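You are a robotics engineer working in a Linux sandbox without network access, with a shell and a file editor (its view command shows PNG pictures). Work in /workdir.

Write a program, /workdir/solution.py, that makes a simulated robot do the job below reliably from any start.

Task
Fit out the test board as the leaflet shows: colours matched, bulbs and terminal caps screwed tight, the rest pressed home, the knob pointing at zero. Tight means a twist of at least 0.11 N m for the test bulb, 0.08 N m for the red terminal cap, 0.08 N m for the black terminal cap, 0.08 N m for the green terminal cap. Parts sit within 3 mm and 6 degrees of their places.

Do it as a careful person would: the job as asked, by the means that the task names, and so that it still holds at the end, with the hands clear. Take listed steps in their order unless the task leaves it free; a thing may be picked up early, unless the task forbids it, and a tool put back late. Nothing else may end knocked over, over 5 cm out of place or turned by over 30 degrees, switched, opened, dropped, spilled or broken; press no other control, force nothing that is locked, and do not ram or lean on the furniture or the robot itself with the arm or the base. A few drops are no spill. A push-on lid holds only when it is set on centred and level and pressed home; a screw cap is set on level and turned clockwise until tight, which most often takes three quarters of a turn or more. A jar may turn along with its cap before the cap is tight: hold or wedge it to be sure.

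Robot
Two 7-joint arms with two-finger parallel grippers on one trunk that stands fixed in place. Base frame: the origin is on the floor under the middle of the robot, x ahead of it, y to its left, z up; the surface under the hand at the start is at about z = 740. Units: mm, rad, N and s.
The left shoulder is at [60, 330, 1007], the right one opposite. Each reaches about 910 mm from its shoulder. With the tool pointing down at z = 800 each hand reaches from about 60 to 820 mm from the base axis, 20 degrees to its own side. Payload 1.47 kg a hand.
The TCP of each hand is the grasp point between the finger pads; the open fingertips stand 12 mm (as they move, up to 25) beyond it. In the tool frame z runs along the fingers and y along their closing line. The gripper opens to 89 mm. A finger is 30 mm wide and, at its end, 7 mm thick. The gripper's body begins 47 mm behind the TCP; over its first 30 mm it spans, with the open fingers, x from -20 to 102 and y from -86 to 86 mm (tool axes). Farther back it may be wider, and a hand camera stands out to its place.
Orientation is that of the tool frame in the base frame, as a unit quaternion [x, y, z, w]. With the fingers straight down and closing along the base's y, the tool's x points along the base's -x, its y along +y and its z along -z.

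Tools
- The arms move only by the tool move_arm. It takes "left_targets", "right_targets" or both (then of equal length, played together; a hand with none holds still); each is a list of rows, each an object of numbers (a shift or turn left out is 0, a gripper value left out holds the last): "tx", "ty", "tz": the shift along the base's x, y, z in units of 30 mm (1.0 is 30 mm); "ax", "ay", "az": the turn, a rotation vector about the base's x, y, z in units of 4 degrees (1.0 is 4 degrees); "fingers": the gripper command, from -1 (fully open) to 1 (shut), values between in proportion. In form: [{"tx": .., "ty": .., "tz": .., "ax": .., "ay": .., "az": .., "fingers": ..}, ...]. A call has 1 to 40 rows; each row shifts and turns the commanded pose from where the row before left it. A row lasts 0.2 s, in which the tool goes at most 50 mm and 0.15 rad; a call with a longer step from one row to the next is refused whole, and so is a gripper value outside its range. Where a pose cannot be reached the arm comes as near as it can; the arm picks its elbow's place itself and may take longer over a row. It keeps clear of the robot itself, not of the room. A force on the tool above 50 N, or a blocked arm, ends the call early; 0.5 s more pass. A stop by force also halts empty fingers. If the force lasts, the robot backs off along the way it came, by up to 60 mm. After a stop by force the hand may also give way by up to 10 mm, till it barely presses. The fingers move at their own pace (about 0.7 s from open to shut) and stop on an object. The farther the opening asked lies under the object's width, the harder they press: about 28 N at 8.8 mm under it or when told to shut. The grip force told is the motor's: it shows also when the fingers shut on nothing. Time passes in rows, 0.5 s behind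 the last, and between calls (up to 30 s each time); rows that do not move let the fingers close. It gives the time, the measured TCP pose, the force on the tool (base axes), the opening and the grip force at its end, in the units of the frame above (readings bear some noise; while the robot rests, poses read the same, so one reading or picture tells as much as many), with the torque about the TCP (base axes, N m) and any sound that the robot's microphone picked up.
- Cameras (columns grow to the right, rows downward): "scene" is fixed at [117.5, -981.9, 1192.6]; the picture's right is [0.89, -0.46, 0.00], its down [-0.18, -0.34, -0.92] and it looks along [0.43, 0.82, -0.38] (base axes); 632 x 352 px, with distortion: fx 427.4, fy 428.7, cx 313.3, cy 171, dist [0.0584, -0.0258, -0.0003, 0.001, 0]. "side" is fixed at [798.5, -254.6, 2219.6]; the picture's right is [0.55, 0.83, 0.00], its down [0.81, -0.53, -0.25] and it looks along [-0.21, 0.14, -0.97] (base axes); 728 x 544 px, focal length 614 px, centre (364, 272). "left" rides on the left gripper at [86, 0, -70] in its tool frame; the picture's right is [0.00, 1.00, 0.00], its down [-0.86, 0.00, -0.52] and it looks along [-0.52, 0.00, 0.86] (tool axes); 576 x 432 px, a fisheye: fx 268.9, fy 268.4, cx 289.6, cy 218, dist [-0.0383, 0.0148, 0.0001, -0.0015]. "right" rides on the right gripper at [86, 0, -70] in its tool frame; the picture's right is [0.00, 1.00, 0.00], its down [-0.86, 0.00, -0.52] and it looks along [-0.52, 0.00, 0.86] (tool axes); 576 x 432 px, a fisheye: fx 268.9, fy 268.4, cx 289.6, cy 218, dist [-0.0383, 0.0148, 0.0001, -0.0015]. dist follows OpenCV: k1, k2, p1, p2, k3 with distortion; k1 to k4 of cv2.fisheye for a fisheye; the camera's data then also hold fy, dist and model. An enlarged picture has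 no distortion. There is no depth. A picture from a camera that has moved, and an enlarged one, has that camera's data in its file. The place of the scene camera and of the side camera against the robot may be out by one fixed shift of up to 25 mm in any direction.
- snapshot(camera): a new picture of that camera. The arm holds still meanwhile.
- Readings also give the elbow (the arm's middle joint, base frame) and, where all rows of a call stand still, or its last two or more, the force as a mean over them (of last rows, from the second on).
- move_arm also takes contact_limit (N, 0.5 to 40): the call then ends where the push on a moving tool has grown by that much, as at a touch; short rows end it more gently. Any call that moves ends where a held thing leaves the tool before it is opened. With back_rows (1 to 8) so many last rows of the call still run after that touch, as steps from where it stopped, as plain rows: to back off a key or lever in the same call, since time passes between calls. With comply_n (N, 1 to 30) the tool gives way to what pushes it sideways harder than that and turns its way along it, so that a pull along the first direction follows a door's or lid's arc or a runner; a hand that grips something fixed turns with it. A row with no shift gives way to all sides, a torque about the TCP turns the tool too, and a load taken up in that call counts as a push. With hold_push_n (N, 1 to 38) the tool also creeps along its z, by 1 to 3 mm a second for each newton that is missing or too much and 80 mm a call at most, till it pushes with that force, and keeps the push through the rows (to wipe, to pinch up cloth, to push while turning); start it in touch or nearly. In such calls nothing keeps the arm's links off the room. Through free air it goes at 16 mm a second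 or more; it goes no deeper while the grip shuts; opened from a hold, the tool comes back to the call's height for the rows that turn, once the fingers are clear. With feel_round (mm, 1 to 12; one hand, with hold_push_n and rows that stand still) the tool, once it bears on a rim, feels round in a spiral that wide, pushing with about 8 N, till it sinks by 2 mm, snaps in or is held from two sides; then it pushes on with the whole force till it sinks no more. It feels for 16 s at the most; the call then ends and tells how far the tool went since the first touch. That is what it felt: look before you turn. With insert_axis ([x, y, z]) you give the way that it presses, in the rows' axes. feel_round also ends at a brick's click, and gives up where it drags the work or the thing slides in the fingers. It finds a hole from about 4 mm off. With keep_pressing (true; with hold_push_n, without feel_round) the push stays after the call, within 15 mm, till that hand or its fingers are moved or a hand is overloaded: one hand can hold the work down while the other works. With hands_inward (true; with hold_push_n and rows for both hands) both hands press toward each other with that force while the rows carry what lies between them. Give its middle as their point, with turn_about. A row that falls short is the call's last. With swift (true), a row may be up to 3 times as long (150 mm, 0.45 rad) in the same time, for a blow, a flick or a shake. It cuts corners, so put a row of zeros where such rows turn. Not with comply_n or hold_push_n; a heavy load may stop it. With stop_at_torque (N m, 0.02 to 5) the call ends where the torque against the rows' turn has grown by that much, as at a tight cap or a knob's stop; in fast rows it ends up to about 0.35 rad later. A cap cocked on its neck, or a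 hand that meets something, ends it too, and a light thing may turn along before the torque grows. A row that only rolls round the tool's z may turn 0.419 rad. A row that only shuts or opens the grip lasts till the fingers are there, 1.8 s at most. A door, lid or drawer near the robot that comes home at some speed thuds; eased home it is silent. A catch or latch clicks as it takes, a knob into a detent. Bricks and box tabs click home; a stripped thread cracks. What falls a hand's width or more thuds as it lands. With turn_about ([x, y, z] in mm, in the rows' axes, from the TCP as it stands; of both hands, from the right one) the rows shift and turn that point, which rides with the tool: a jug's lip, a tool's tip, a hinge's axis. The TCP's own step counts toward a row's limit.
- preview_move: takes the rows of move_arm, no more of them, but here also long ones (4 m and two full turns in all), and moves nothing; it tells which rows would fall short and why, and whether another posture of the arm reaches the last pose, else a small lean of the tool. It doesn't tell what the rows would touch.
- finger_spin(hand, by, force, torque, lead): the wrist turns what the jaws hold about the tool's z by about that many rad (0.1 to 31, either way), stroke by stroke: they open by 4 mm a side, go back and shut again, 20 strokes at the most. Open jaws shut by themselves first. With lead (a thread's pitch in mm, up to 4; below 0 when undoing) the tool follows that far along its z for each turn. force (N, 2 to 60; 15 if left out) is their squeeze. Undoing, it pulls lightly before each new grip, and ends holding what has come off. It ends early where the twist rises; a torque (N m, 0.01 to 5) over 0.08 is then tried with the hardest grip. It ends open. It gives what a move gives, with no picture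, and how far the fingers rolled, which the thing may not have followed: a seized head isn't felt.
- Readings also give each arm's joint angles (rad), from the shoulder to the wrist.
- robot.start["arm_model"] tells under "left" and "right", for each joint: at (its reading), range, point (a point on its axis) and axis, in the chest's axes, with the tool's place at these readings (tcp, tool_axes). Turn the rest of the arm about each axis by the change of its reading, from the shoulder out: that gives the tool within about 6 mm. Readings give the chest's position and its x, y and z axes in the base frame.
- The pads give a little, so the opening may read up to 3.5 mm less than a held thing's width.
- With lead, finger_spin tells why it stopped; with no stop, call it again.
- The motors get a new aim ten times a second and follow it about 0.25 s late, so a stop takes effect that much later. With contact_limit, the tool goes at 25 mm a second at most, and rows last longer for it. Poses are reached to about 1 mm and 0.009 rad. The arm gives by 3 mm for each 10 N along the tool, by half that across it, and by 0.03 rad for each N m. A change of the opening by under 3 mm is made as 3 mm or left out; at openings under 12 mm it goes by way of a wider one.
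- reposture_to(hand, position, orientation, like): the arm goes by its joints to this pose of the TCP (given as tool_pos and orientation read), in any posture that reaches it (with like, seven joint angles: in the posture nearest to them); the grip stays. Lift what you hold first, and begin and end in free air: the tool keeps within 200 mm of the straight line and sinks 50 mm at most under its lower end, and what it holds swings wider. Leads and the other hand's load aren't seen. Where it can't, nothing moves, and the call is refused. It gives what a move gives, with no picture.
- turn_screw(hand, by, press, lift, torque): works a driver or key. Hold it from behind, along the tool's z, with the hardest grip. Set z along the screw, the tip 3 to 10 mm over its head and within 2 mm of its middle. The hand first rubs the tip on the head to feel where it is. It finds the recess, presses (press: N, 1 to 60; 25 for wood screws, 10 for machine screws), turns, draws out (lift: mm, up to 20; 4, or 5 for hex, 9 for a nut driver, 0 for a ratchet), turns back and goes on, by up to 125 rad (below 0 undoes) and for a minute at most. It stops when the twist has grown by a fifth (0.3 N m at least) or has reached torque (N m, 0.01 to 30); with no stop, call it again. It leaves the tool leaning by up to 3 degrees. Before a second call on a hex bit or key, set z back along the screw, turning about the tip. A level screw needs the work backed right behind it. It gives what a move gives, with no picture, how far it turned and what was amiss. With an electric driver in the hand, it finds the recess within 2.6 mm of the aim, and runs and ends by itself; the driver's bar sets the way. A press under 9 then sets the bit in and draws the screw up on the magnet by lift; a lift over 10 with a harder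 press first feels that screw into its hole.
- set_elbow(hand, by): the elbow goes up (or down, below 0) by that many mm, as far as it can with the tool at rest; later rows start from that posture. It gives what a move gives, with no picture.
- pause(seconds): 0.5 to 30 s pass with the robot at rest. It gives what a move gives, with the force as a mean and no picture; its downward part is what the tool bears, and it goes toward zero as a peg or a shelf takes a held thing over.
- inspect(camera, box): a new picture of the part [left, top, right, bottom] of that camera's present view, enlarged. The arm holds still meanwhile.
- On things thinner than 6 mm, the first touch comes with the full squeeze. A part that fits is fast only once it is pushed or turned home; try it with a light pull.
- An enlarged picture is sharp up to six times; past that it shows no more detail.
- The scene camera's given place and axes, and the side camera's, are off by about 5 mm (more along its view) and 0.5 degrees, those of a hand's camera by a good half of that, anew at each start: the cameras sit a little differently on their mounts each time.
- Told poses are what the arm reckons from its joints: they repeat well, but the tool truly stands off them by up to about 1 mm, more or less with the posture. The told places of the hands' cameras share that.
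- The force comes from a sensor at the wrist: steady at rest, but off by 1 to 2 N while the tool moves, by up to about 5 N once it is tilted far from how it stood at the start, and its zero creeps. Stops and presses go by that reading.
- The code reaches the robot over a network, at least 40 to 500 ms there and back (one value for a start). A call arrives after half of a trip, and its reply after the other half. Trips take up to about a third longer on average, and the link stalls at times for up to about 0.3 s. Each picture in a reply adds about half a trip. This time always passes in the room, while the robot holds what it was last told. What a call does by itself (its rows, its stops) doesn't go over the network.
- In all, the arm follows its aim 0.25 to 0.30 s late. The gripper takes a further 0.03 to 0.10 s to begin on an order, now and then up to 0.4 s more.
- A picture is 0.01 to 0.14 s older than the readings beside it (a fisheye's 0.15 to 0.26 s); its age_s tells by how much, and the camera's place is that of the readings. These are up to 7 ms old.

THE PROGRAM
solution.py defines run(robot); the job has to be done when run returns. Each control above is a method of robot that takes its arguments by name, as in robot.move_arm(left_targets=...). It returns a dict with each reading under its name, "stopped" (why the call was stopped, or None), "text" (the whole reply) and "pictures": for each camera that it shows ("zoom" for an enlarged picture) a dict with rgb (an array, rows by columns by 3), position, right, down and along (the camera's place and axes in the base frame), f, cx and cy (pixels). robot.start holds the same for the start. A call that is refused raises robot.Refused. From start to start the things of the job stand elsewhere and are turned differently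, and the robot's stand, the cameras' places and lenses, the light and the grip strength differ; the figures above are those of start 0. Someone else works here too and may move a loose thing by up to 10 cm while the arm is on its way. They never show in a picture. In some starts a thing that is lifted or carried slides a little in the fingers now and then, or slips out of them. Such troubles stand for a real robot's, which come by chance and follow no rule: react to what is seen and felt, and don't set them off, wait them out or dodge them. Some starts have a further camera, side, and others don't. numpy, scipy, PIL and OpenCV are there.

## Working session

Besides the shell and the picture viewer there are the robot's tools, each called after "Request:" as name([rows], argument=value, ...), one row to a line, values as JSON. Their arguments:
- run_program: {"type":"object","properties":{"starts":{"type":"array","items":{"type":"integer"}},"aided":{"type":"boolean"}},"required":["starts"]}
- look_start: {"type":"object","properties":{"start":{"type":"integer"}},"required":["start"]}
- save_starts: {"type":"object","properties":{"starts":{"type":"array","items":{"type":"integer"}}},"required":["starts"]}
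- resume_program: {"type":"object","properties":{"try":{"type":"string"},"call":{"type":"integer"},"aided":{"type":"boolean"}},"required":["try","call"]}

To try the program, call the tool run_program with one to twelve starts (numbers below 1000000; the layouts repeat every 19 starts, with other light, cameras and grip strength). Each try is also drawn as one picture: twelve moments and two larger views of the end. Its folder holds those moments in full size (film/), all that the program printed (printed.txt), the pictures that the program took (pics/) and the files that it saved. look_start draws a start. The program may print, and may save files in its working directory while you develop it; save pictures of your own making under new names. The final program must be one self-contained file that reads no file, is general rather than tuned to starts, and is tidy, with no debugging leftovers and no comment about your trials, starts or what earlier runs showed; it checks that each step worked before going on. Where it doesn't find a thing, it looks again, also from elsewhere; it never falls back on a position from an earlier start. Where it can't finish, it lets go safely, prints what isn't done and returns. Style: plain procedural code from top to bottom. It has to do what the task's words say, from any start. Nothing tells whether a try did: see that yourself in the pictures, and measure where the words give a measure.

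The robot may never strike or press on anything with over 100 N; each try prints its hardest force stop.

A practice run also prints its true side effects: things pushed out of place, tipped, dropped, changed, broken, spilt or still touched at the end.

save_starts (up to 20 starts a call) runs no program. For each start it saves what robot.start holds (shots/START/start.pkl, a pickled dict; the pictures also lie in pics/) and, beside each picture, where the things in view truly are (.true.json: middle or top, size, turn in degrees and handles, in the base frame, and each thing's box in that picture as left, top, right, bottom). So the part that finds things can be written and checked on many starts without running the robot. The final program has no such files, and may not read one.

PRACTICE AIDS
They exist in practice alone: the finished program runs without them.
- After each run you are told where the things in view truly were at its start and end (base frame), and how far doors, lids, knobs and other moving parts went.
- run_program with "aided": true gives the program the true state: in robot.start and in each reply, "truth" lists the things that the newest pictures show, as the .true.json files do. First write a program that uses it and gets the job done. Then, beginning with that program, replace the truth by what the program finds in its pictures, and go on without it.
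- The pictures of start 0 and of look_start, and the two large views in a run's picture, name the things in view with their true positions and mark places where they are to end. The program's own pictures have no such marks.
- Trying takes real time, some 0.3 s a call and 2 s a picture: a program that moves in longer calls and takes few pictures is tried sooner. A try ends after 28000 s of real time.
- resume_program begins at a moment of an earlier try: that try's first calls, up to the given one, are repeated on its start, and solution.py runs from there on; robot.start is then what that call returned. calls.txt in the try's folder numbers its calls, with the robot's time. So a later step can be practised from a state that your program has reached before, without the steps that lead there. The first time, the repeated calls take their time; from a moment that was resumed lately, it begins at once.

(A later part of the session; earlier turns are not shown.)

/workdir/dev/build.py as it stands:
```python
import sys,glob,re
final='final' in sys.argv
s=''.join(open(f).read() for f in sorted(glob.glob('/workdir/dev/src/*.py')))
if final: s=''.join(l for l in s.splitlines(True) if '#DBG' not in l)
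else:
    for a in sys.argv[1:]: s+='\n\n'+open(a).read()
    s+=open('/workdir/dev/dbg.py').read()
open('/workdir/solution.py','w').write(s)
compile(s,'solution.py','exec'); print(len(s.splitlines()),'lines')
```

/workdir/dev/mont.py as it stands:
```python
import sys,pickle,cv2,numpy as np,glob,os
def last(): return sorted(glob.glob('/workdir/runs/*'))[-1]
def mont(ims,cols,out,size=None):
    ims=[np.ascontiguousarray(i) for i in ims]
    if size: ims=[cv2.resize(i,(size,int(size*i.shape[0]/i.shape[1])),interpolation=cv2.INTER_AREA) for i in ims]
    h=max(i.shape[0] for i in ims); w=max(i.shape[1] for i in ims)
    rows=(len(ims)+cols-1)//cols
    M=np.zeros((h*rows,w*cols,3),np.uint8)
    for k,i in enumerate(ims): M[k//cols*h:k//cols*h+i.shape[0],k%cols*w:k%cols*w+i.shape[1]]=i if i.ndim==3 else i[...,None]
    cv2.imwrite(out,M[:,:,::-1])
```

View /workdir/pics/a.png

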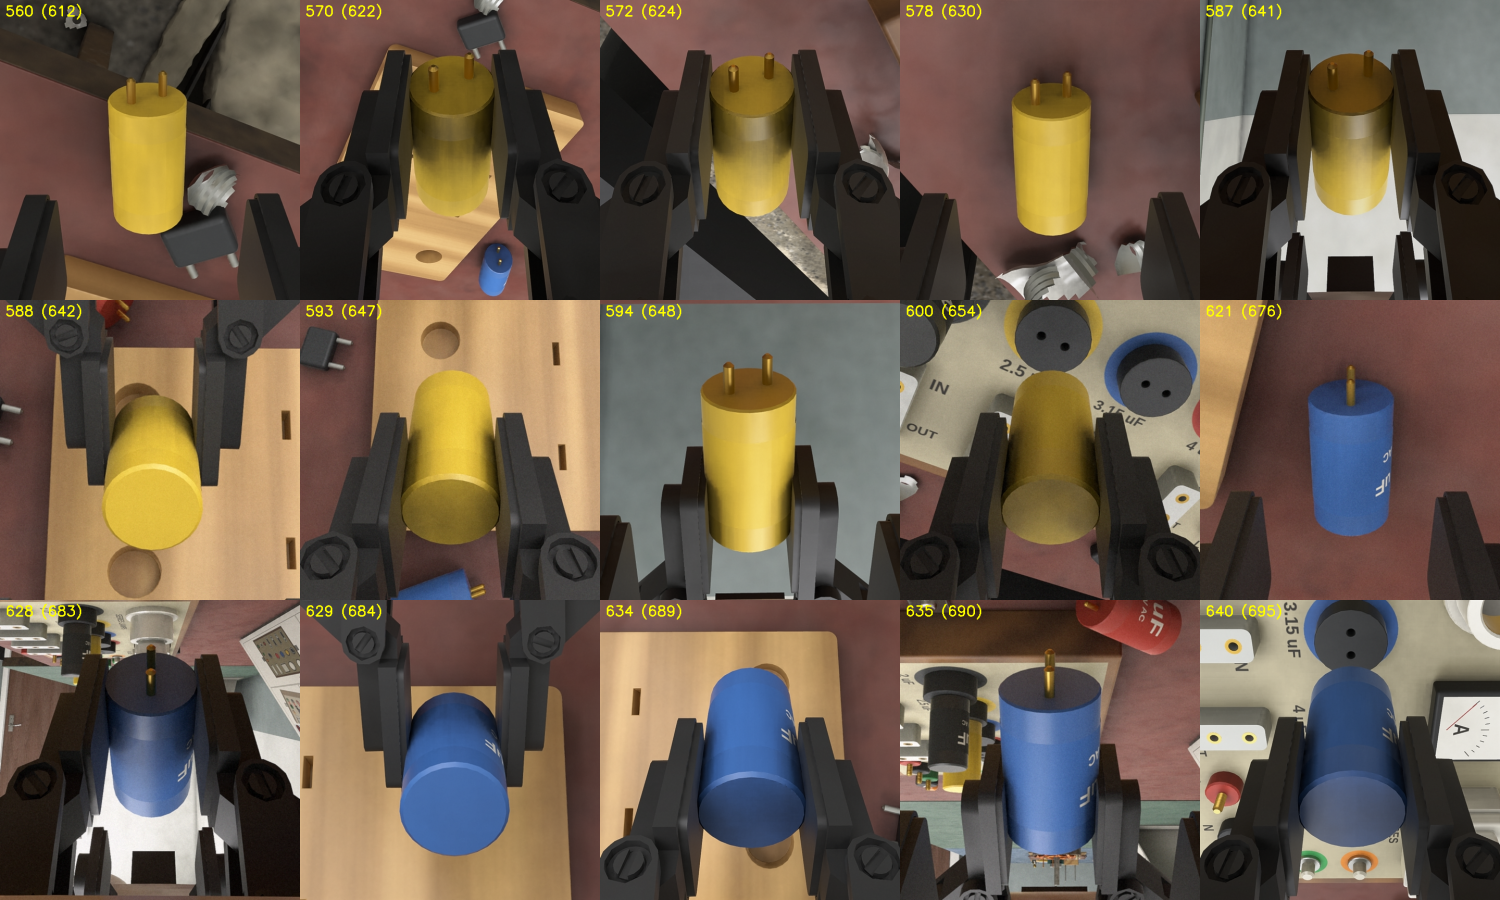

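```bash
cd /workdir && python3 dev/build.py final && python3 dev/lint.py; cp solution.py dev/final_064.py; rm -rf dev/src_064; cp -r dev/src dev/src_064; wc solution.py; diff dev/final_057.py solution.py
```

```text
2452 lines
unused top: ['run']
twice: []
attrs never read: set()
2453 lines; longest 120 over 120: 0
726 # Bounds of log(red / green), log(green / blue) and log brightness.
743     red, green, blue = np.moveaxis(np.log(rgb[..., :3] + np.float32(4)), -1, 0)
  2452  15608 118417 solution.py
1621a1622,1626
> def near_edge(spot):
>     """From 1, at the table's front edge, toward 0, far from it."""
>     return np.exp((world.table_top[:, 0].min() - spot[0]) / 80)
> 
> 
1623c1628,1631
<     """A pose on the bare table where a hand can lay a part so gripped and from where it can go to its seat."""
---
>     """A pose on the bare table where a hand can lay a part so gripped and from where it can go to its seat.
> 
>     A round part is rather laid so that it would roll along the table's edge than toward it.
>     """
1638,1639c1646,1648
<             if onward is not None and (best is None or count + room[0] + work + onward.cost < best[0]):
<                 best = count + room[0] + work + onward.cost, rest_pose
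---
>             if onward is not None:
>                 cost = count + room[0] + work + onward.cost + 30 * kind.round * near_edge(spot) * abs(rest_pose[1, 2])
>                 best = (cost, rest_pose) if best is None or cost < best[0] else best
1883a1893,1900
> def find_swivel(hand, axes):
>     """The grip, of all that are swivelled about the y of the axes, that fits best for both cameras, and how well."""
>     kind, grip, place = world.held[hand].kind, world.held[hand].grip[hand], tool(hand)
>     sights = [(photo(camera, (place @ axes)[:3, 3], 2 * kind.radius), place) for camera in HANDS]
>     starts = [axes @ turn(Y, angle) @ inverse(axes) @ grip for angle in range(0, 360, 24)]
>     return max((refine(kind, start, sights, axes, (4, 0.5, 5, 1, 12, 1)) for start in starts), key=lambda way: way[1])
> 
> 
1900a1918,1920
>     if fit < 0.75 and both and kind.radius > 25:
>         swivelled = find_swivel(hand, axes)
>         measured, fit = swivelled if swivelled[1] > fit + 0.2 else (measured, fit)
2107,2108c2127
<     rolling_off = np.exp((world.table_top[:, 0].min() - spot[0]) / 80)
<     return (0.05 + wedging + rolling_off) * (spot[2] - world.table) / 150
---
>     return (0.05 + wedging + near_edge(spot)) * (spot[2] - world.table) / 150
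```

Request:
run_program(starts=[407,408,409,410,411,412,414,415,416,417,418,419])

```text
start 407: the program ran to its end; ended at 1824 s after 850 calls; force stops 0; side effects: none; picture: runs/064_start407/film.png
truly, at the start (base frame, mm): test bulb middle [841.0, 262.0, 759.0], turned -34.0 degrees; test bulb middle [734.0, 290.0, 758.0], turned 61.0 degrees; fuse carrier middle [386.0, -307.0, 752.0], turned -2.0 degrees; fuse carrier middle [442.0, -244.0, 752.0], turned -168.0 degrees; black capacitor middle [795.0, 411.0, 752.0], turned 11.0 degrees; shorting link middle [390.0, 282.0, 746.0], turned 10.0 degrees; yellow capacitor middle [473.0, 530.0, 753.0], turned 178.0 degrees; shorting link middle [433.0, 39.0, 746.0], turned -15.0 degrees; blue capacitor middle [578.0, 536.0, 755.0], turned -82.0 degrees; shorting link middle [422.0, 124.0, 746.0], turned 123.0 degrees; red capacitor middle [676.0, 527.0, 756.0], turned 21.0 degrees; shorting link middle [412.0, 205.0, 746.0], turned 176.0 degrees; regulator knob middle [517.0, -247.0, 749.0], turned -103.0 degrees; orange lens middle [374.0, -106.0, 748.0], turned -131.0 degrees; green lens middle [440.0, -330.0, 748.0], turned -178.0 degrees; red terminal cap middle [420.0, -68.0, 749.0], turned 101.0 degrees
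truly, at the end (base frame, mm): test bulb middle [649.0, 105.0, 816.0], turned 13.0 degrees; test bulb middle [649.0, 185.0, 816.0], turned 22.0 degrees; fuse carrier middle [647.0, -100.0, 796.0], turned -90.0 degrees; fuse carrier middle [646.0, -45.0, 796.0], turned 90.0 degrees; black capacitor middle [581.0, 193.0, 805.0], turned 90.0 degrees; shorting link middle [517.0, 81.0, 793.0], turned -90.0 degrees; yellow capacitor middle [581.0, 137.0, 807.0], turned 90.0 degrees; shorting link middle [497.0, 25.0, 793.0], turned 90.0 degrees; blue capacitor middle [581.0, 81.0, 808.0], turned 90.0 degrees; shorting link middle [497.0, 193.0, 793.0], turned -90.0 degrees; red capacitor middle [581.0, 25.0, 810.0], turned 90.0 degrees; shorting link middle [516.0, 137.0, 793.0], turned -91.0 degrees; regulator knob middle [567.0, -49.0, 786.0], turned -90.0 degrees; orange lens middle [587.0, -111.0, 783.0], turned -100.0 degrees; green lens middle [549.0, -111.0, 783.0], turned -149.0 degrees; red terminal cap middle [501.0, -27.0, 791.0], turned 93.0 degrees
Setback: the bulb is not where it was
Setback: the left hand was stopped on its way
Setback: the black capacitor slipped out of the fingers
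Setback: the green lens could not be picked up
The board is fitted out.

start 408: the program ran to its end; ended at 2154 s after 946 calls; force stops 0; side effects: none; picture: runs/064_start408/film.png
truly, at the start (base frame, mm): test bulb middle [586.0, 373.0, 759.0], turned 166.0 degrees; test bulb middle [710.0, 185.0, 782.0], turned -90.0 degrees; fuse carrier middle [662.0, -323.0, 752.0], turned -21.0 degrees; fuse carrier middle [459.0, -184.0, 752.0], turned -6.0 degrees; black capacitor middle [570.0, 131.0, 752.0], turned 87.0 degrees; shorting link middle [820.0, 228.0, 746.0], turned -123.0 degrees; yellow capacitor middle [627.0, 129.0, 753.0], turned 116.0 degrees; shorting link middle [846.0, 157.0, 746.0], turned 150.0 degrees; blue capacitor middle [450.0, 113.0, 755.0], turned -2.0 degrees; shorting link middle [766.0, 117.0, 746.0], turned -109.0 degrees; red capacitor middle [412.0, 39.0, 756.0], turned 105.0 degrees; shorting link middle [836.0, 70.0, 746.0], turned 149.0 degrees; regulator knob middle [598.0, -436.0, 749.0], turned -74.0 degrees; orange lens middle [469.0, -288.0, 748.0], turned -107.0 degrees; green lens middle [442.0, -328.0, 748.0], turned -145.0 degrees; red terminal cap middle [516.0, -332.0, 749.0], turned -114.0 degrees
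truly, at the end (base frame, mm): test bulb middle [699.0, -45.0, 816.0], turned 9.0 degrees; test bulb middle [699.0, 35.0, 816.0], turned -115.0 degrees; fuse carrier middle [697.0, -250.0, 797.0], turned 90.0 degrees; fuse carrier middle [697.0, -195.0, 796.0], turned 90.0 degrees; black capacitor middle [631.0, 43.0, 805.0], turned -90.0 degrees; shorting link middle [548.0, -125.0, 793.0], turned -90.0 degrees; yellow capacitor middle [631.0, -12.0, 807.0], turned 90.0 degrees; shorting link middle [567.0, -69.0, 793.0], turned -90.0 degrees; blue capacitor middle [631.0, -69.0, 808.0], turned -90.0 degrees; shorting link middle [547.0, 43.0, 793.0], turned -90.0 degrees; red capacitor middle [631.0, -124.0, 810.0], turned 90.0 degrees; shorting link middle [567.0, -13.0, 793.0], turned -90.0 degrees; regulator knob middle [617.0, -199.0, 786.0], turned -89.0 degrees; orange lens middle [637.0, -261.0, 783.0], turned -137.0 degrees; green lens middle [599.0, -261.0, 783.0], turned -175.0 degrees; red terminal cap middle [551.0, -177.0, 791.0], turned -81.0 degrees
Setback: the link had to be dragged free
Setback: the link had to be dragged free
Setback: the link could not be picked up
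Setback: the link had to be dragged free
The board is fitted out.

start 409: the program ran to its end; ended at 2019 s after 878 calls; force stops 0; side effects: none; picture: runs/064_start409/film.png
truly, at the start (base frame, mm): test bulb middle [510.0, 325.0, 782.0], turned -90.0 degrees; test bulb middle [591.0, 153.0, 759.0], turned 43.0 degrees; fuse carrier middle [572.0, -285.0, 752.0], turned -84.0 degrees; fuse carrier middle [602.0, -135.0, 752.0], turned 12.0 degrees; black capacitor middle [373.0, 154.0, 752.0], turned -27.0 degrees; shorting link middle [413.0, 407.0, 746.0], turned -75.0 degrees; yellow capacitor middle [676.0, 285.0, 753.0], turned -142.0 degrees; shorting link middle [240.0, 315.0, 746.0], turned -78.0 degrees; blue capacitor middle [596.0, 260.0, 755.0], turned -93.0 degrees; shorting link middle [263.0, 35.0, 746.0], turned 40.0 degrees; red capacitor middle [232.0, 418.0, 756.0], turned -84.0 degrees; shorting link middle [501.0, 178.0, 746.0], turned 38.0 degrees; regulator knob middle [351.0, -395.0, 749.0], turned 79.0 degrees; orange lens middle [245.0, -166.0, 748.0], turned -135.0 degrees; green lens middle [613.0, -366.0, 748.0], turned 129.0 degrees; red terminal cap middle [278.0, -370.0, 749.0], turned -97.0 degrees
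truly, at the end (base frame, mm): test bulb middle [499.0, 85.0, 816.0], turned -112.0 degrees; test bulb middle [499.0, 5.0, 816.0], turned 73.0 degrees; fuse carrier middle [497.0, -145.0, 796.0], turned -90.0 degrees; fuse carrier middle [497.0, -200.0, 796.0], turned 90.0 degrees; black capacitor middle [431.0, 93.0, 805.0], turned -90.0 degrees; shorting link middle [367.0, 37.0, 793.0], turned 90.0 degrees; yellow capacitor middle [431.0, 37.0, 807.0], turned -90.0 degrees; shorting link middle [347.0, -75.0, 793.0], turned -89.0 degrees; blue capacitor middle [431.0, -19.0, 808.0], turned 90.0 degrees; shorting link middle [347.0, 93.0, 793.0], turned -90.0 degrees; red capacitor middle [431.0, -75.0, 810.0], turned -90.0 degrees; shorting link middle [366.0, -19.0, 793.0], turned -90.0 degrees; regulator knob middle [417.0, -149.0, 786.0], turned -90.0 degrees; orange lens middle [437.0, -211.0, 783.0], turned -134.0 degrees; green lens middle [399.0, -211.0, 783.0], turned 128.0 degrees; red terminal cap middle [351.0, -127.0, 791.0], turned -89.0 degrees
Setback: the yellow capacitor could not be picked up
Setback: the knob had to be left to find its own rest
Setback: the red terminal cap had to be left to find its own rest
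Setback: the black terminal cap had to be left to find its own rest
The board is fitted out.

start 410: the program ran to its end; ended at 2053 s after 866 calls; force stops 0; side effects: none; picture: runs/064_start410/film.png
truly, at the start (base frame, mm): test bulb middle [684.0, 473.0, 759.0], turned -114.0 degrees; test bulb middle [633.0, 231.0, 758.0], turned -149.0 degrees; fuse carrier middle [760.0, -61.0, 752.0], turned 63.0 degrees; fuse carrier middle [471.0, -407.0, 752.0], turned 51.0 degrees; black capacitor middle [756.0, 337.0, 752.0], turned -100.0 degrees; shorting link middle [426.0, 205.0, 746.0], turned 15.0 degrees; yellow capacitor middle [503.0, 452.0, 753.0], turned -53.0 degrees; shorting link middle [367.0, 408.0, 746.0], turned -130.0 degrees; blue capacitor middle [418.0, 509.0, 755.0], turned 32.0 degrees; shorting link middle [762.0, 139.0, 746.0], turned 5.0 degrees; red capacitor middle [568.0, 480.0, 756.0], turned -89.0 degrees; shorting link middle [415.0, 418.0, 746.0], turned 43.0 degrees; regulator knob middle [574.0, -328.0, 749.0], turned -78.0 degrees; orange lens middle [672.0, -454.0, 748.0], turned -162.0 degrees; green lens middle [765.0, -129.0, 748.0], turned 153.0 degrees; red terminal cap middle [491.0, -271.0, 749.0], turned -47.0 degrees
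truly, at the end (base frame, mm): test bulb middle [649.0, 135.0, 816.0], turned -67.0 degrees; test bulb middle [649.0, 55.0, 816.0], turned -42.0 degrees; fuse carrier middle [646.0, -150.0, 796.0], turned 90.0 degrees; fuse carrier middle [647.0, -95.0, 797.0], turned 90.0 degrees; black capacitor middle [581.0, 142.0, 805.0], turned 90.0 degrees; shorting link middle [497.0, 143.0, 793.0], turned -90.0 degrees; yellow capacitor middle [581.0, 87.0, 807.0], turned 90.0 degrees; shorting link middle [516.0, 31.0, 793.0], turned -90.0 degrees; blue capacitor middle [581.0, 32.0, 808.0], turned 90.0 degrees; shorting link middle [516.0, 87.0, 793.0], turned -88.0 degrees; red capacitor middle [581.0, -25.0, 810.0], turned 90.0 degrees; shorting link middle [498.0, -25.0, 793.0], turned -90.0 degrees; regulator knob middle [567.0, -99.0, 786.0], turned -91.0 degrees; orange lens middle [587.0, -161.0, 783.0], turned -131.0 degrees; green lens middle [549.0, -161.0, 783.0], turned -27.0 degrees; red terminal cap middle [501.0, -77.0, 791.0], turned -14.0 degrees
The board is fitted out.

start 411: the program ran to its end; ended at 1894 s after 871 calls; force stops 0; side effects: none; picture: runs/064_start411/film.png
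truly, at the start (base frame, mm): test bulb middle [518.0, 280.0, 759.0], turned 161.0 degrees; test bulb middle [720.0, 225.0, 758.0], turned -85.0 degrees; fuse carrier middle [491.0, -435.0, 752.0], turned 1.0 degrees; fuse carrier middle [619.0, -417.0, 752.0], turned -160.0 degrees; black capacitor middle [373.0, 420.0, 752.0], turned -5.0 degrees; shorting link middle [871.0, 305.0, 746.0], turned 128.0 degrees; yellow capacitor middle [392.0, 36.0, 753.0], turned -67.0 degrees; shorting link middle [610.0, 254.0, 746.0], turned -168.0 degrees; blue capacitor middle [594.0, 555.0, 755.0], turned -41.0 degrees; shorting link middle [787.0, 398.0, 746.0], turned -72.0 degrees; red capacitor middle [416.0, 232.0, 756.0], turned 156.0 degrees; shorting link middle [808.0, 283.0, 746.0], turned 148.0 degrees; regulator knob middle [482.0, -336.0, 749.0], turned -43.0 degrees; orange lens middle [538.0, -225.0, 748.0], turned 0.0 degrees; green lens middle [600.0, -186.0, 748.0], turned -174.0 degrees; red terminal cap middle [411.0, -48.0, 749.0], turned -29.0 degrees
truly, at the end (base frame, mm): test bulb middle [649.0, 105.0, 816.0], turned -40.0 degrees; test bulb middle [649.0, 185.0, 816.0], turned 20.0 degrees; fuse carrier middle [646.0, -100.0, 797.0], turned -90.0 degrees; fuse carrier middle [646.0, -45.0, 796.0], turned -90.0 degrees; black capacitor middle [581.0, 193.0, 805.0], turned -90.0 degrees; shorting link middle [497.0, 25.0, 793.0], turned -90.0 degrees; yellow capacitor middle [581.0, 137.0, 807.0], turned -90.0 degrees; shorting link middle [497.0, 193.0, 793.0], turned 90.0 degrees; blue capacitor middle [581.0, 80.0, 808.0], turned 90.0 degrees; shorting link middle [516.0, 81.0, 793.0], turned -90.0 degrees; red capacitor middle [581.0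, 25.0, 810.0], turned -90.0 degrees; shorting link middle [516.0, 137.0, 793.0], turned 90.0 degrees; regulator knob middle [567.0, -49.0, 786.0], turned -91.0 degrees; orange lens middle [587.0, -111.0, 783.0], turned -1.0 degrees; green lens middle [549.0, -111.0, 783.0], turned 11.0 degrees; red terminal cap middle [501.0, -27.0, 791.0], turned -25.0 degrees
Setback: the link had to be dragged free
The board is fitted out.

start 412: the program ran to its end; ended at 1827 s after 807 calls; force stops 1, the hardest at 50 N; side effects: none; picture: runs/064_start412/film.png
truly, at the start (base frame, mm): test bulb middle [660.0, 275.0, 782.0], turned -90.0 degrees; test bulb middle [802.0, 245.0, 759.0], turned 83.0 degrees; fuse carrier middle [405.0, -596.0, 752.0], turned 59.0 degrees; fuse carrier middle [425.0, -203.0, 752.0], turned -14.0 degrees; black capacitor middle [361.0, 222.0, 752.0], turned 80.0 degrees; shorting link middle [507.0, 127.0, 746.0], turned 36.0 degrees; yellow capacitor middle [494.0, 417.0, 753.0], turned 152.0 degrees; shorting link middle [435.0, 129.0, 746.0], turned 167.0 degrees; blue capacitor middle [435.0, 8.0, 755.0], turned 92.0 degrees; shorting link middle [400.0, 76.0, 746.0], turned 90.0 degrees; red capacitor middle [574.0, 406.0, 756.0], turned -83.0 degrees; shorting link middle [401.0, -72.0, 746.0], turned -40.0 degrees; regulator knob middle [490.0, -411.0, 749.0], turned 82.0 degrees; orange lens middle [615.0, -529.0, 748.0], turned -165.0 degrees; green lens middle [444.0, -432.0, 748.0], turned -100.0 degrees; red terminal cap middle [518.0, -322.0, 749.0], turned 144.0 degrees
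truly, at the end (base frame, mm): test bulb middle [649.0, 35.0, 816.0], turned -112.0 degrees; test bulb middle [649.0, -45.0, 816.0], turned 36.0 degrees; fuse carrier middle [647.0, -250.0, 796.0], turned 90.0 degrees; fuse carrier middle [647.0, -195.0, 796.0], turned 90.0 degrees; black capacitor middle [581.0, 43.0, 805.0], turned 90.0 degrees; shorting link middle [498.0, -125.0, 793.0], turned -90.0 degrees; yellow capacitor middle [581.0, -13.0, 807.0], turned 90.0 degrees; shorting link middle [517.0, -69.0, 793.0], turned -89.0 degrees; blue capacitor middle [581.0, -69.0, 808.0], turned 90.0 degrees; shorting link middle [517.0, -13.0, 793.0], turned -90.0 degrees; red capacitor middle [581.0, -125.0, 810.0], turned 90.0 degrees; shorting link middle [497.0, 43.0, 793.0], turned 90.0 degrees; regulator knob middle [567.0, -199.0, 786.0], turned -90.0 degrees; orange lens middle [587.0, -261.0, 783.0], turned -104.0 degrees; green lens middle [549.0, -261.0, 783.0], turned -71.0 degrees; red terminal cap middle [501.0, -177.0, 791.0], turned 120.0 degrees
Setback: the black capacitor is not where it was
The board is fitted out.

start 414: the program ran to its end; ended at 1851 s after 798 calls; force stops 0; side effects: none; picture: runs/064_start414/film.png
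truly, at the start (base frame, mm): test bulb middle [888.0, 261.0, 759.0], turned 64.0 degrees; test bulb middle [746.0, 212.0, 759.0], turned -111.0 degrees; fuse carrier middle [550.0, -445.0, 752.0], turned -166.0 degrees; fuse carrier middle [572.0, -231.0, 754.0], turned -45.0 degrees; black capacitor middle [544.0, 442.0, 752.0], turned 20.0 degrees; shorting link middle [412.0, 170.0, 746.0], turned 16.0 degrees; yellow capacitor middle [780.0, 430.0, 753.0], turned -76.0 degrees; shorting link middle [701.0, 462.0, 746.0], turned -74.0 degrees; blue capacitor middle [628.0, 482.0, 755.0], turned 158.0 degrees; shorting link middle [367.0, 385.0, 746.0], turned -44.0 degrees; red capacitor middle [401.0, 86.0, 756.0], turned -15.0 degrees; shorting link middle [444.0, 486.0, 746.0], turned 23.0 degrees; regulator knob middle [547.0, -374.0, 749.0], turned -98.0 degrees; orange lens middle [477.0, -393.0, 748.0], turned -162.0 degrees; green lens middle [730.0, -27.0, 748.0], turned 92.0 degrees; red terminal cap middle [390.0, -114.0, 749.0], turned 124.0 degrees
truly, at the end (base frame, mm): test bulb middle [649.0, 55.0, 816.0], turned -5.0 degrees; test bulb middle [649.0, 135.0, 816.0], turned 4.0 degrees; fuse carrier middle [647.0, -95.0, 796.0], turned -90.0 degrees; fuse carrier middle [647.0, -150.0, 797.0], turned 90.0 degrees; black capacitor middle [581.0, 143.0, 805.0], turned -90.0 degrees; shorting link middle [516.0, 87.0, 793.0], turned -90.0 degrees; yellow capacitor middle [581.0, 87.0, 807.0], turned 90.0 degrees; shorting link middle [516.0, 31.0, 793.0], turned 90.0 degrees; blue capacitor middle [581.0, 31.0, 808.0], turned 90.0 degrees; shorting link middle [498.0, -25.0, 793.0], turned 90.0 degrees; red capacitor middle [581.0, -24.0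, 810.0], turned -90.0 degrees; shorting link middle [497.0, 143.0, 793.0], turned 90.0 degrees; regulator knob middle [567.0, -99.0, 786.0], turned -90.0 degrees; orange lens middle [587.0, -161.0, 783.0], turned -165.0 degrees; green lens middle [549.0, -161.0, 783.0], turned 90.0 degrees; red terminal cap middle [501.0, -77.0, 791.0], turned 127.0 degrees
The board is fitted out.

start 415: the program ran to its end; ended at 1803 s after 776 calls; force stops 0; side effects: none; picture: runs/064_start415/film.png
truly, at the start (base frame, mm): test bulb middle [751.0, 330.0, 759.0], turned 10.0 degrees; test bulb middle [624.0, 114.0, 758.0], turned -104.0 degrees; fuse carrier middle [646.0, -94.0, 752.0], turned 78.0 degrees; fuse carrier middle [707.0, -308.0, 752.0], turned -143.0 degrees; black capacitor middle [459.0, 492.0, 752.0], turned 143.0 degrees; shorting link middle [643.0, 289.0, 746.0], turned 166.0 degrees; yellow capacitor middle [299.0, 158.0, 753.0], turned 32.0 degrees; shorting link middle [291.0, 306.0, 746.0], turned 45.0 degrees; blue capacitor middle [560.0, 454.0, 755.0], turned 19.0 degrees; shorting link middle [321.0, 456.0, 746.0], turned -16.0 degrees; red capacitor middle [589.0, 207.0, 756.0], turned -44.0 degrees; shorting link middle [312.0, -56.0, 746.0], turned -119.0 degrees; regulator knob middle [362.0, -332.0, 749.0], turned 149.0 degrees; orange lens middle [358.0, -388.0, 748.0], turned 98.0 degrees; green lens middle [458.0, -411.0, 748.0], turned -162.0 degrees; red terminal cap middle [303.0, -229.0, 749.0], turned -20.0 degrees
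truly, at the end (base frame, mm): test bulb middle [549.0, 135.0, 816.0], turned 45.0 degrees; test bulb middle [549.0, 55.0, 816.0], turned -12.0 degrees; fuse carrier middle [547.0, -150.0, 796.0], turned 90.0 degrees; fuse carrier middle [546.0, -95.0, 796.0], turned -90.0 degrees; black capacitor middle [481.0, 143.0, 805.0], turned 90.0 degrees; shorting link middle [416.0, 87.0, 793.0], turned 90.0 degrees; yellow capacitor middle [481.0, 87.0, 807.0], turned -90.0 degrees; shorting link middle [416.0, 31.0, 793.0], turned -89.0 degrees; blue capacitor middle [481.0, 31.0, 808.0], turned 90.0 degrees; shorting link middle [398.0, -25.0, 793.0], turned -90.0 degrees; red capacitor middle [481.0, -25.0, 810.0], turned 90.0 degrees; shorting link middle [397.0, 143.0, 793.0], turned 90.0 degrees; regulator knob middle [467.0, -99.0, 786.0], turned -90.0 degrees; orange lens middle [487.0, -161.0, 783.0], turned -21.0 degrees; green lens middle [449.0, -161.0, 783.0], turned -107.0 degrees; red terminal cap middle [401.0, -77.0, 791.0], turned 19.0 degrees
The board is fitted out.

start 416: the program ran to its end; ended at 1911 s after 848 calls; force stops 0; side effects: none; picture: runs/064_start416/film.png
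truly, at the start (base frame, mm): test bulb middle [789.0, 284.0, 759.0], turned 91.0 degrees; test bulb middle [617.0, 212.0, 758.0], turned -83.0 degrees; fuse carrier middle [367.0, -239.0, 752.0], turned 61.0 degrees; fuse carrier middle [560.0, -473.0, 752.0], turned -20.0 degrees; black capacitor middle [347.0, 124.0, 752.0], turned 86.0 degrees; shorting link middle [665.0, 453.0, 746.0], turned -35.0 degrees; yellow capacitor middle [706.0, 119.0, 753.0], turned 145.0 degrees; shorting link middle [510.0, 221.0, 746.0], turned 45.0 degrees; blue capacitor middle [333.0, 268.0, 755.0], turned 84.0 degrees; shorting link middle [422.0, 198.0, 746.0], turned -153.0 degrees; red capacitor middle [482.0, 505.0, 756.0], turned -71.0 degrees; shorting link middle [353.0, 199.0, 746.0], turned 131.0 degrees; regulator knob middle [442.0, -293.0, 749.0], turned -86.0 degrees; orange lens middle [709.0, -174.0, 748.0], turned -172.0 degrees; green lens middle [757.0, -332.0, 748.0], turned -115.0 degrees; red terminal cap middle [576.0, -210.0, 749.0], turned -11.0 degrees
truly, at the end (base frame, mm): test bulb middle [599.0, 135.0, 816.0], turned 18.0 degrees; test bulb middle [599.0, 55.0, 816.0], turned -44.0 degrees; fuse carrier middle [596.0, -95.0, 796.0], turned 90.0 degrees; fuse carrier middle [596.0, -150.0, 797.0], turned -90.0 degrees; black capacitor middle [531.0, 143.0, 805.0], turned -90.0 degrees; shorting link middle [466.0, 87.0, 793.0], turned 90.0 degrees; yellow capacitor middle [531.0, 87.0, 807.0], turned 90.0 degrees; shorting link middle [466.0, 31.0, 793.0], turned -90.0 degrees; blue capacitor middle [531.0, 31.0, 808.0], turned -90.0 degrees; shorting link middle [447.0, -25.0, 793.0], turned -89.0 degrees; red capacitor middle [531.0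, -26.0, 810.0], turned -90.0 degrees; shorting link middle [448.0, 143.0, 793.0], turned -91.0 degrees; regulator knob middle [517.0, -99.0, 786.0], turned -90.0 degrees; orange lens middle [537.0, -161.0, 783.0], turned 159.0 degrees; green lens middle [499.0, -161.0, 783.0], turned -85.0 degrees; red terminal cap middle [451.0, -77.0, 791.0], turned -65.0 degrees
Setback: the link had to be dragged free
Setback: the link had to be dragged free
Setback: the red capacitor is not where it was
The board is fitted out.

start 417: the program ran to its end; ended at 2180 s after 878 calls; force stops 1, the hardest at 50 N; side effects: none; picture: runs/064_start417/film.png
truly, at the start (base frame, mm): test bulb middle [710.0, 425.0, 782.0], turned -90.0 degrees; test bulb middle [710.0, 335.0, 782.0], turned -90.0 degrees; fuse carrier middle [772.0, -431.0, 752.0], turned -105.0 degrees; fuse carrier middle [519.0, -214.0, 752.0], turned -79.0 degrees; black capacitor middle [812.0, 229.0, 752.0], turned -24.0 degrees; shorting link middle [451.0, 298.0, 746.0], turned -47.0 degrees; yellow capacitor middle [477.0, 78.0, 753.0], turned 162.0 degrees; shorting link middle [809.0, 388.0, 746.0], turned -24.0 degrees; blue capacitor middle [458.0, 167.0, 755.0], turned 97.0 degrees; shorting link middle [876.0, 300.0, 746.0], turned -101.0 degrees; red capacitor middle [646.0, 270.0, 756.0], turned 78.0 degrees; shorting link middle [543.0, 257.0, 746.0], turned -155.0 degrees; regulator knob middle [604.0, -284.0, 749.0], turned -98.0 degrees; orange lens middle [817.0, -279.0, 748.0], turned -88.0 degrees; green lens middle [592.0, -184.0, 748.0], turned 124.0 degrees; red terminal cap middle [455.0, -105.0, 749.0], turned 139.0 degrees
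truly, at the end (base frame, mm): test bulb middle [699.0, 105.0, 816.0], turned -53.0 degrees; test bulb middle [699.0, 185.0, 816.0], turned -79.0 degrees; fuse carrier middle [696.0, -100.0, 796.0], turned 90.0 degrees; fuse carrier middle [696.0, -45.0, 796.0], turned 90.0 degrees; black capacitor middle [631.0, 193.0, 805.0], turned -90.0 degrees; shorting link middle [566.0, 81.0, 793.0], turned 90.0 degrees; yellow capacitor middle [631.0, 137.0, 807.0], turned -90.0 degrees; shorting link middle [566.0, 137.0, 793.0], turned -90.0 degrees; blue capacitor middle [631.0, 81.0, 808.0], turned -90.0 degrees; shorting link middle [547.0, 193.0, 793.0], turned -90.0 degrees; red capacitor middle [631.0, 25.0, 810.0], turned -90.0 degrees; shorting link middle [547.0, 25.0, 793.0], turned -90.0 degrees; regulator knob middle [617.0, -49.0, 786.0], turned -90.0 degrees; orange lens middle [637.0, -111.0, 783.0], turned -26.0 degrees; green lens middle [599.0, -111.0, 783.0], turned 153.0 degrees; red terminal cap middle [551.0, -27.0, 791.0], turned 143.0 degrees
Setback: the link had to be left to find its own rest
Setback: the link had to be left to find its own rest
The board is fitted out.

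start 418: the program ran to its end; ended at 1727 s after 813 calls; force stops 0; side effects: none; picture: runs/064_start418/film.png
truly, at the start (base frame, mm): test bulb middle [682.0, 314.0, 759.0], turned 134.0 degrees; test bulb middle [727.0, 92.0, 759.0], turned 22.0 degrees; fuse carrier middle [353.0, -230.0, 752.0], turned 28.0 degrees; fuse carrier middle [809.0, -402.0, 752.0], turned -63.0 degrees; black capacitor middle [352.0, 219.0, 752.0], turned 66.0 degrees; shorting link middle [377.0, -90.0, 746.0], turned 131.0 degrees; yellow capacitor middle [750.0, 236.0, 753.0], turned -98.0 degrees; shorting link middle [383.0, 406.0, 746.0], turned 158.0 degrees; blue capacitor middle [312.0, 41.0, 755.0], turned 123.0 degrees; shorting link middle [584.0, 431.0, 746.0], turned 65.0 degrees; red capacitor middle [533.0, 172.0, 756.0], turned 55.0 degrees; shorting link middle [512.0, 399.0, 746.0], turned 169.0 degrees; regulator knob middle [403.0, -356.0, 749.0], turned -16.0 degrees; orange lens middle [678.0, -295.0, 748.0], turned -98.0 degrees; green lens middle [505.0, -600.0, 748.0], turned -159.0 degrees; red terminal cap middle [533.0, -312.0, 749.0], turned 167.0 degrees
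truly, at the end (base frame, mm): test bulb middle [599.0, 85.0, 816.0], turned 43.0 degrees; test bulb middle [599.0, 5.0, 816.0], turned 9.0 degrees; fuse carrier middle [596.0, -145.0, 796.0], turned 90.0 degrees; fuse carrier middle [597.0, -200.0, 796.0], turned 90.0 degrees; black capacitor middle [531.0, 93.0, 805.0], turned -90.0 degrees; shorting link middle [466.0, 37.0, 793.0], turned -89.0 degrees; yellow capacitor middle [531.0, 37.0, 807.0], turned 90.0 degrees; shorting link middle [448.0, -75.0, 793.0], turned 89.0 degrees; blue capacitor middle [531.0, -18.0, 808.0], turned -90.0 degrees; shorting link middle [447.0, 93.0, 793.0], turned 90.0 degrees; red capacitor middle [531.0, -74.0, 810.0], turned -90.0 degrees; shorting link middle [467.0, -19.0, 793.0], turned 90.0 degrees; regulator knob middle [517.0, -149.0, 786.0], turned -90.0 degrees; orange lens middle [537.0, -211.0, 783.0], turned -98.0 degrees; green lens middle [499.0, -211.0, 783.0], turned -100.0 degrees; red terminal cap middle [451.0, -127.0, 791.0], turned -159.0 degrees
Setback: the black capacitor slipped out of the fingers
The board is fitted out.

start 419: the program ran to its end; ended at 1875 s after 884 calls; force stops 0; side effects: none; picture: runs/064_start419/film.png
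truly, at the start (base frame, mm): test bulb middle [853.0, 258.0, 759.0], turned 64.0 degrees; test bulb middle [779.0, 150.0, 759.0], turned -40.0 degrees; fuse carrier middle [553.0, -390.0, 752.0], turned 111.0 degrees; fuse carrier middle [467.0, -291.0, 752.0], turned -52.0 degrees; black capacitor middle [699.0, 126.0, 752.0], turned -105.0 degrees; shorting link middle [447.0, 69.0, 746.0], turned -75.0 degrees; yellow capacitor middle [601.0, 135.0, 753.0], turned 96.0 degrees; shorting link middle [778.0, 391.0, 746.0], turned 28.0 degrees; blue capacitor middle [813.0, 38.0, 755.0], turned 149.0 degrees; shorting link middle [564.0, 402.0, 746.0], turned -123.0 degrees; red capacitor middle [441.0, 185.0, 756.0], turned -59.0 degrees; shorting link middle [543.0, 107.0, 746.0], turned -98.0 degrees; regulator knob middle [512.0, -465.0, 749.0], turned -40.0 degrees; orange lens middle [597.0, -490.0, 748.0], turned -23.0 degrees; green lens middle [622.0, -579.0, 748.0], turned 117.0 degrees; red terminal cap middle [586.0, -308.0, 749.0], turned -104.0 degrees
truly, at the end (base frame, mm): test bulb middle [699.0, 35.0, 816.0], turned -56.0 degrees; test bulb middle [699.0, -45.0, 816.0], turned 99.0 degrees; fuse carrier middle [696.0, -195.0, 796.0], turned 90.0 degrees; fuse carrier middle [697.0, -250.0, 796.0], turned 90.0 degrees; black capacitor middle [631.0, 43.0, 805.0], turned 90.0 degrees; shorting link middle [547.0, 43.0, 793.0], turned 90.0 degrees; yellow capacitor middle [631.0, -13.0, 807.0], turned 90.0 degrees; shorting link middle [548.0, -125.0, 793.0], turned 90.0 degrees; blue capacitor middle [631.0, -69.0, 808.0], turned 90.0 degrees; shorting link middle [567.0, -13.0, 793.0], turned 90.0 degrees; red capacitor middle [631.0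, -124.0, 810.0], turned 90.0 degrees; shorting link middle [567.0, -69.0, 793.0], turned 91.0 degrees; regulator knob middle [617.0, -199.0, 786.0], turned -89.0 degrees; orange lens middle [637.0, -261.0, 783.0], turned 36.0 degrees; green lens middle [599.0, -261.0, 783.0], turned 147.0 degrees; red terminal cap middle [551.0, -177.0, 791.0], turned -159.0 degrees
Setback: the black capacitor did not go in
Setback: the black capacitor did not go in
The board is fitted out.
```

```bash
cd /workdir && python3 dev/ends2.py 064 && cat dev/ends2.py && ls runs/064_start407 && tail -60 runs/064_start407/calls.txt | cut -c1-160
```

```text
import cv2,numpy as np,sys,glob,os
sys.path.insert(0,'/workdir/dev')
from mont import mont
ims=[];ends=[]
for run in sys.argv[1:]:
  for d in sorted(glob.glob(f'/workdir/runs/{run}_*')):
    f=sorted(glob.glob(d+'/pics/*.png'),key=lambda f:int(os.path.basename(f).split('_')[0]))[-1]
    im=cv2.imread(f)[:,:,::-1].copy()
    cv2.putText(im,os.path.basename(d),(10,40),0,1.2,(255,255,0),2)
    ims.append(im)
    e=cv2.imread(d+'/film.png')[600:,640:,::-1].copy()
    cv2.putText(e,os.path.basename(d),(10,30),0,0.8,(255,255,0),2)
    ends.append(e)
mont(ims,4,'/workdir/pics/a.png',360)
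mont(ends,3,'/workdir/pics/b.png')
calls.txt
film
film.png
pics
printed.txt
solution.py
786 1500.1 s move_arm
787 1501.3 s move_arm
788 1561.5 s finger_spin
789 1580.2 s finger_spin
790 1581.7 s move_arm
791 1582.7 s move_arm
792 1586.7 s move_arm
793 1588.4 s move_arm
794 1591.6 s move_arm
795 1594.2 s reposture_to
796 1596.3 s reposture_to
797 1596.4 s inspect
798 1601.4 s move_arm
799 1602.6 s move_arm
800 1604.7 s move_arm
801 1607.0 s move_arm
802 1607.1 s inspect
803 1610.2 s move_arm
804 1611.5 s move_arm
805 1612.7 s move_arm
806 1614.0 s move_arm
807 1615.2 s move_arm
808 1618.2 s move_arm
809 1618.3 s inspect
810 1619.5 s move_arm
811 1620.7 s move_arm
812 1680.7 s finger_spin
813 1700.2 s finger_spin
814 1701.7 s move_arm
815 1702.7 s move_arm
816 1706.3 s move_arm
817 1708.0 s move_arm
818 1711.3 s move_arm
819 1714.7 s reposture_to
820 1716.9 s reposture_to
821 1719.2 s reposture_to
822 1719.3 s inspect
823 1724.5 s move_arm
824 1725.5 s move_arm
825 1727.5 s move_arm
826 1730.0 s move_arm
827 1730.2 s inspect
828 1733.5 s move_arm
829 1734.7 s move_arm
830 1736.0 s move_arm
831 1737.2 s move_arm
832 1738.5 s move_arm
833 1739.7 s move_arm
834 1740.9 s move_arm
835 1742.2 s move_arm
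836 1743.4 s move_arm
837 1743.5 s inspect
838 1744.7 s move_arm
839 1746.0 s move_arm
840 1813.4 s finger_spin
841 1814.8 s move_arm
842 1816.1 s move_arm
843 1819.9 s move_arm
844 1821.5 s move_arm
845 1824.4 s reposture_to
```

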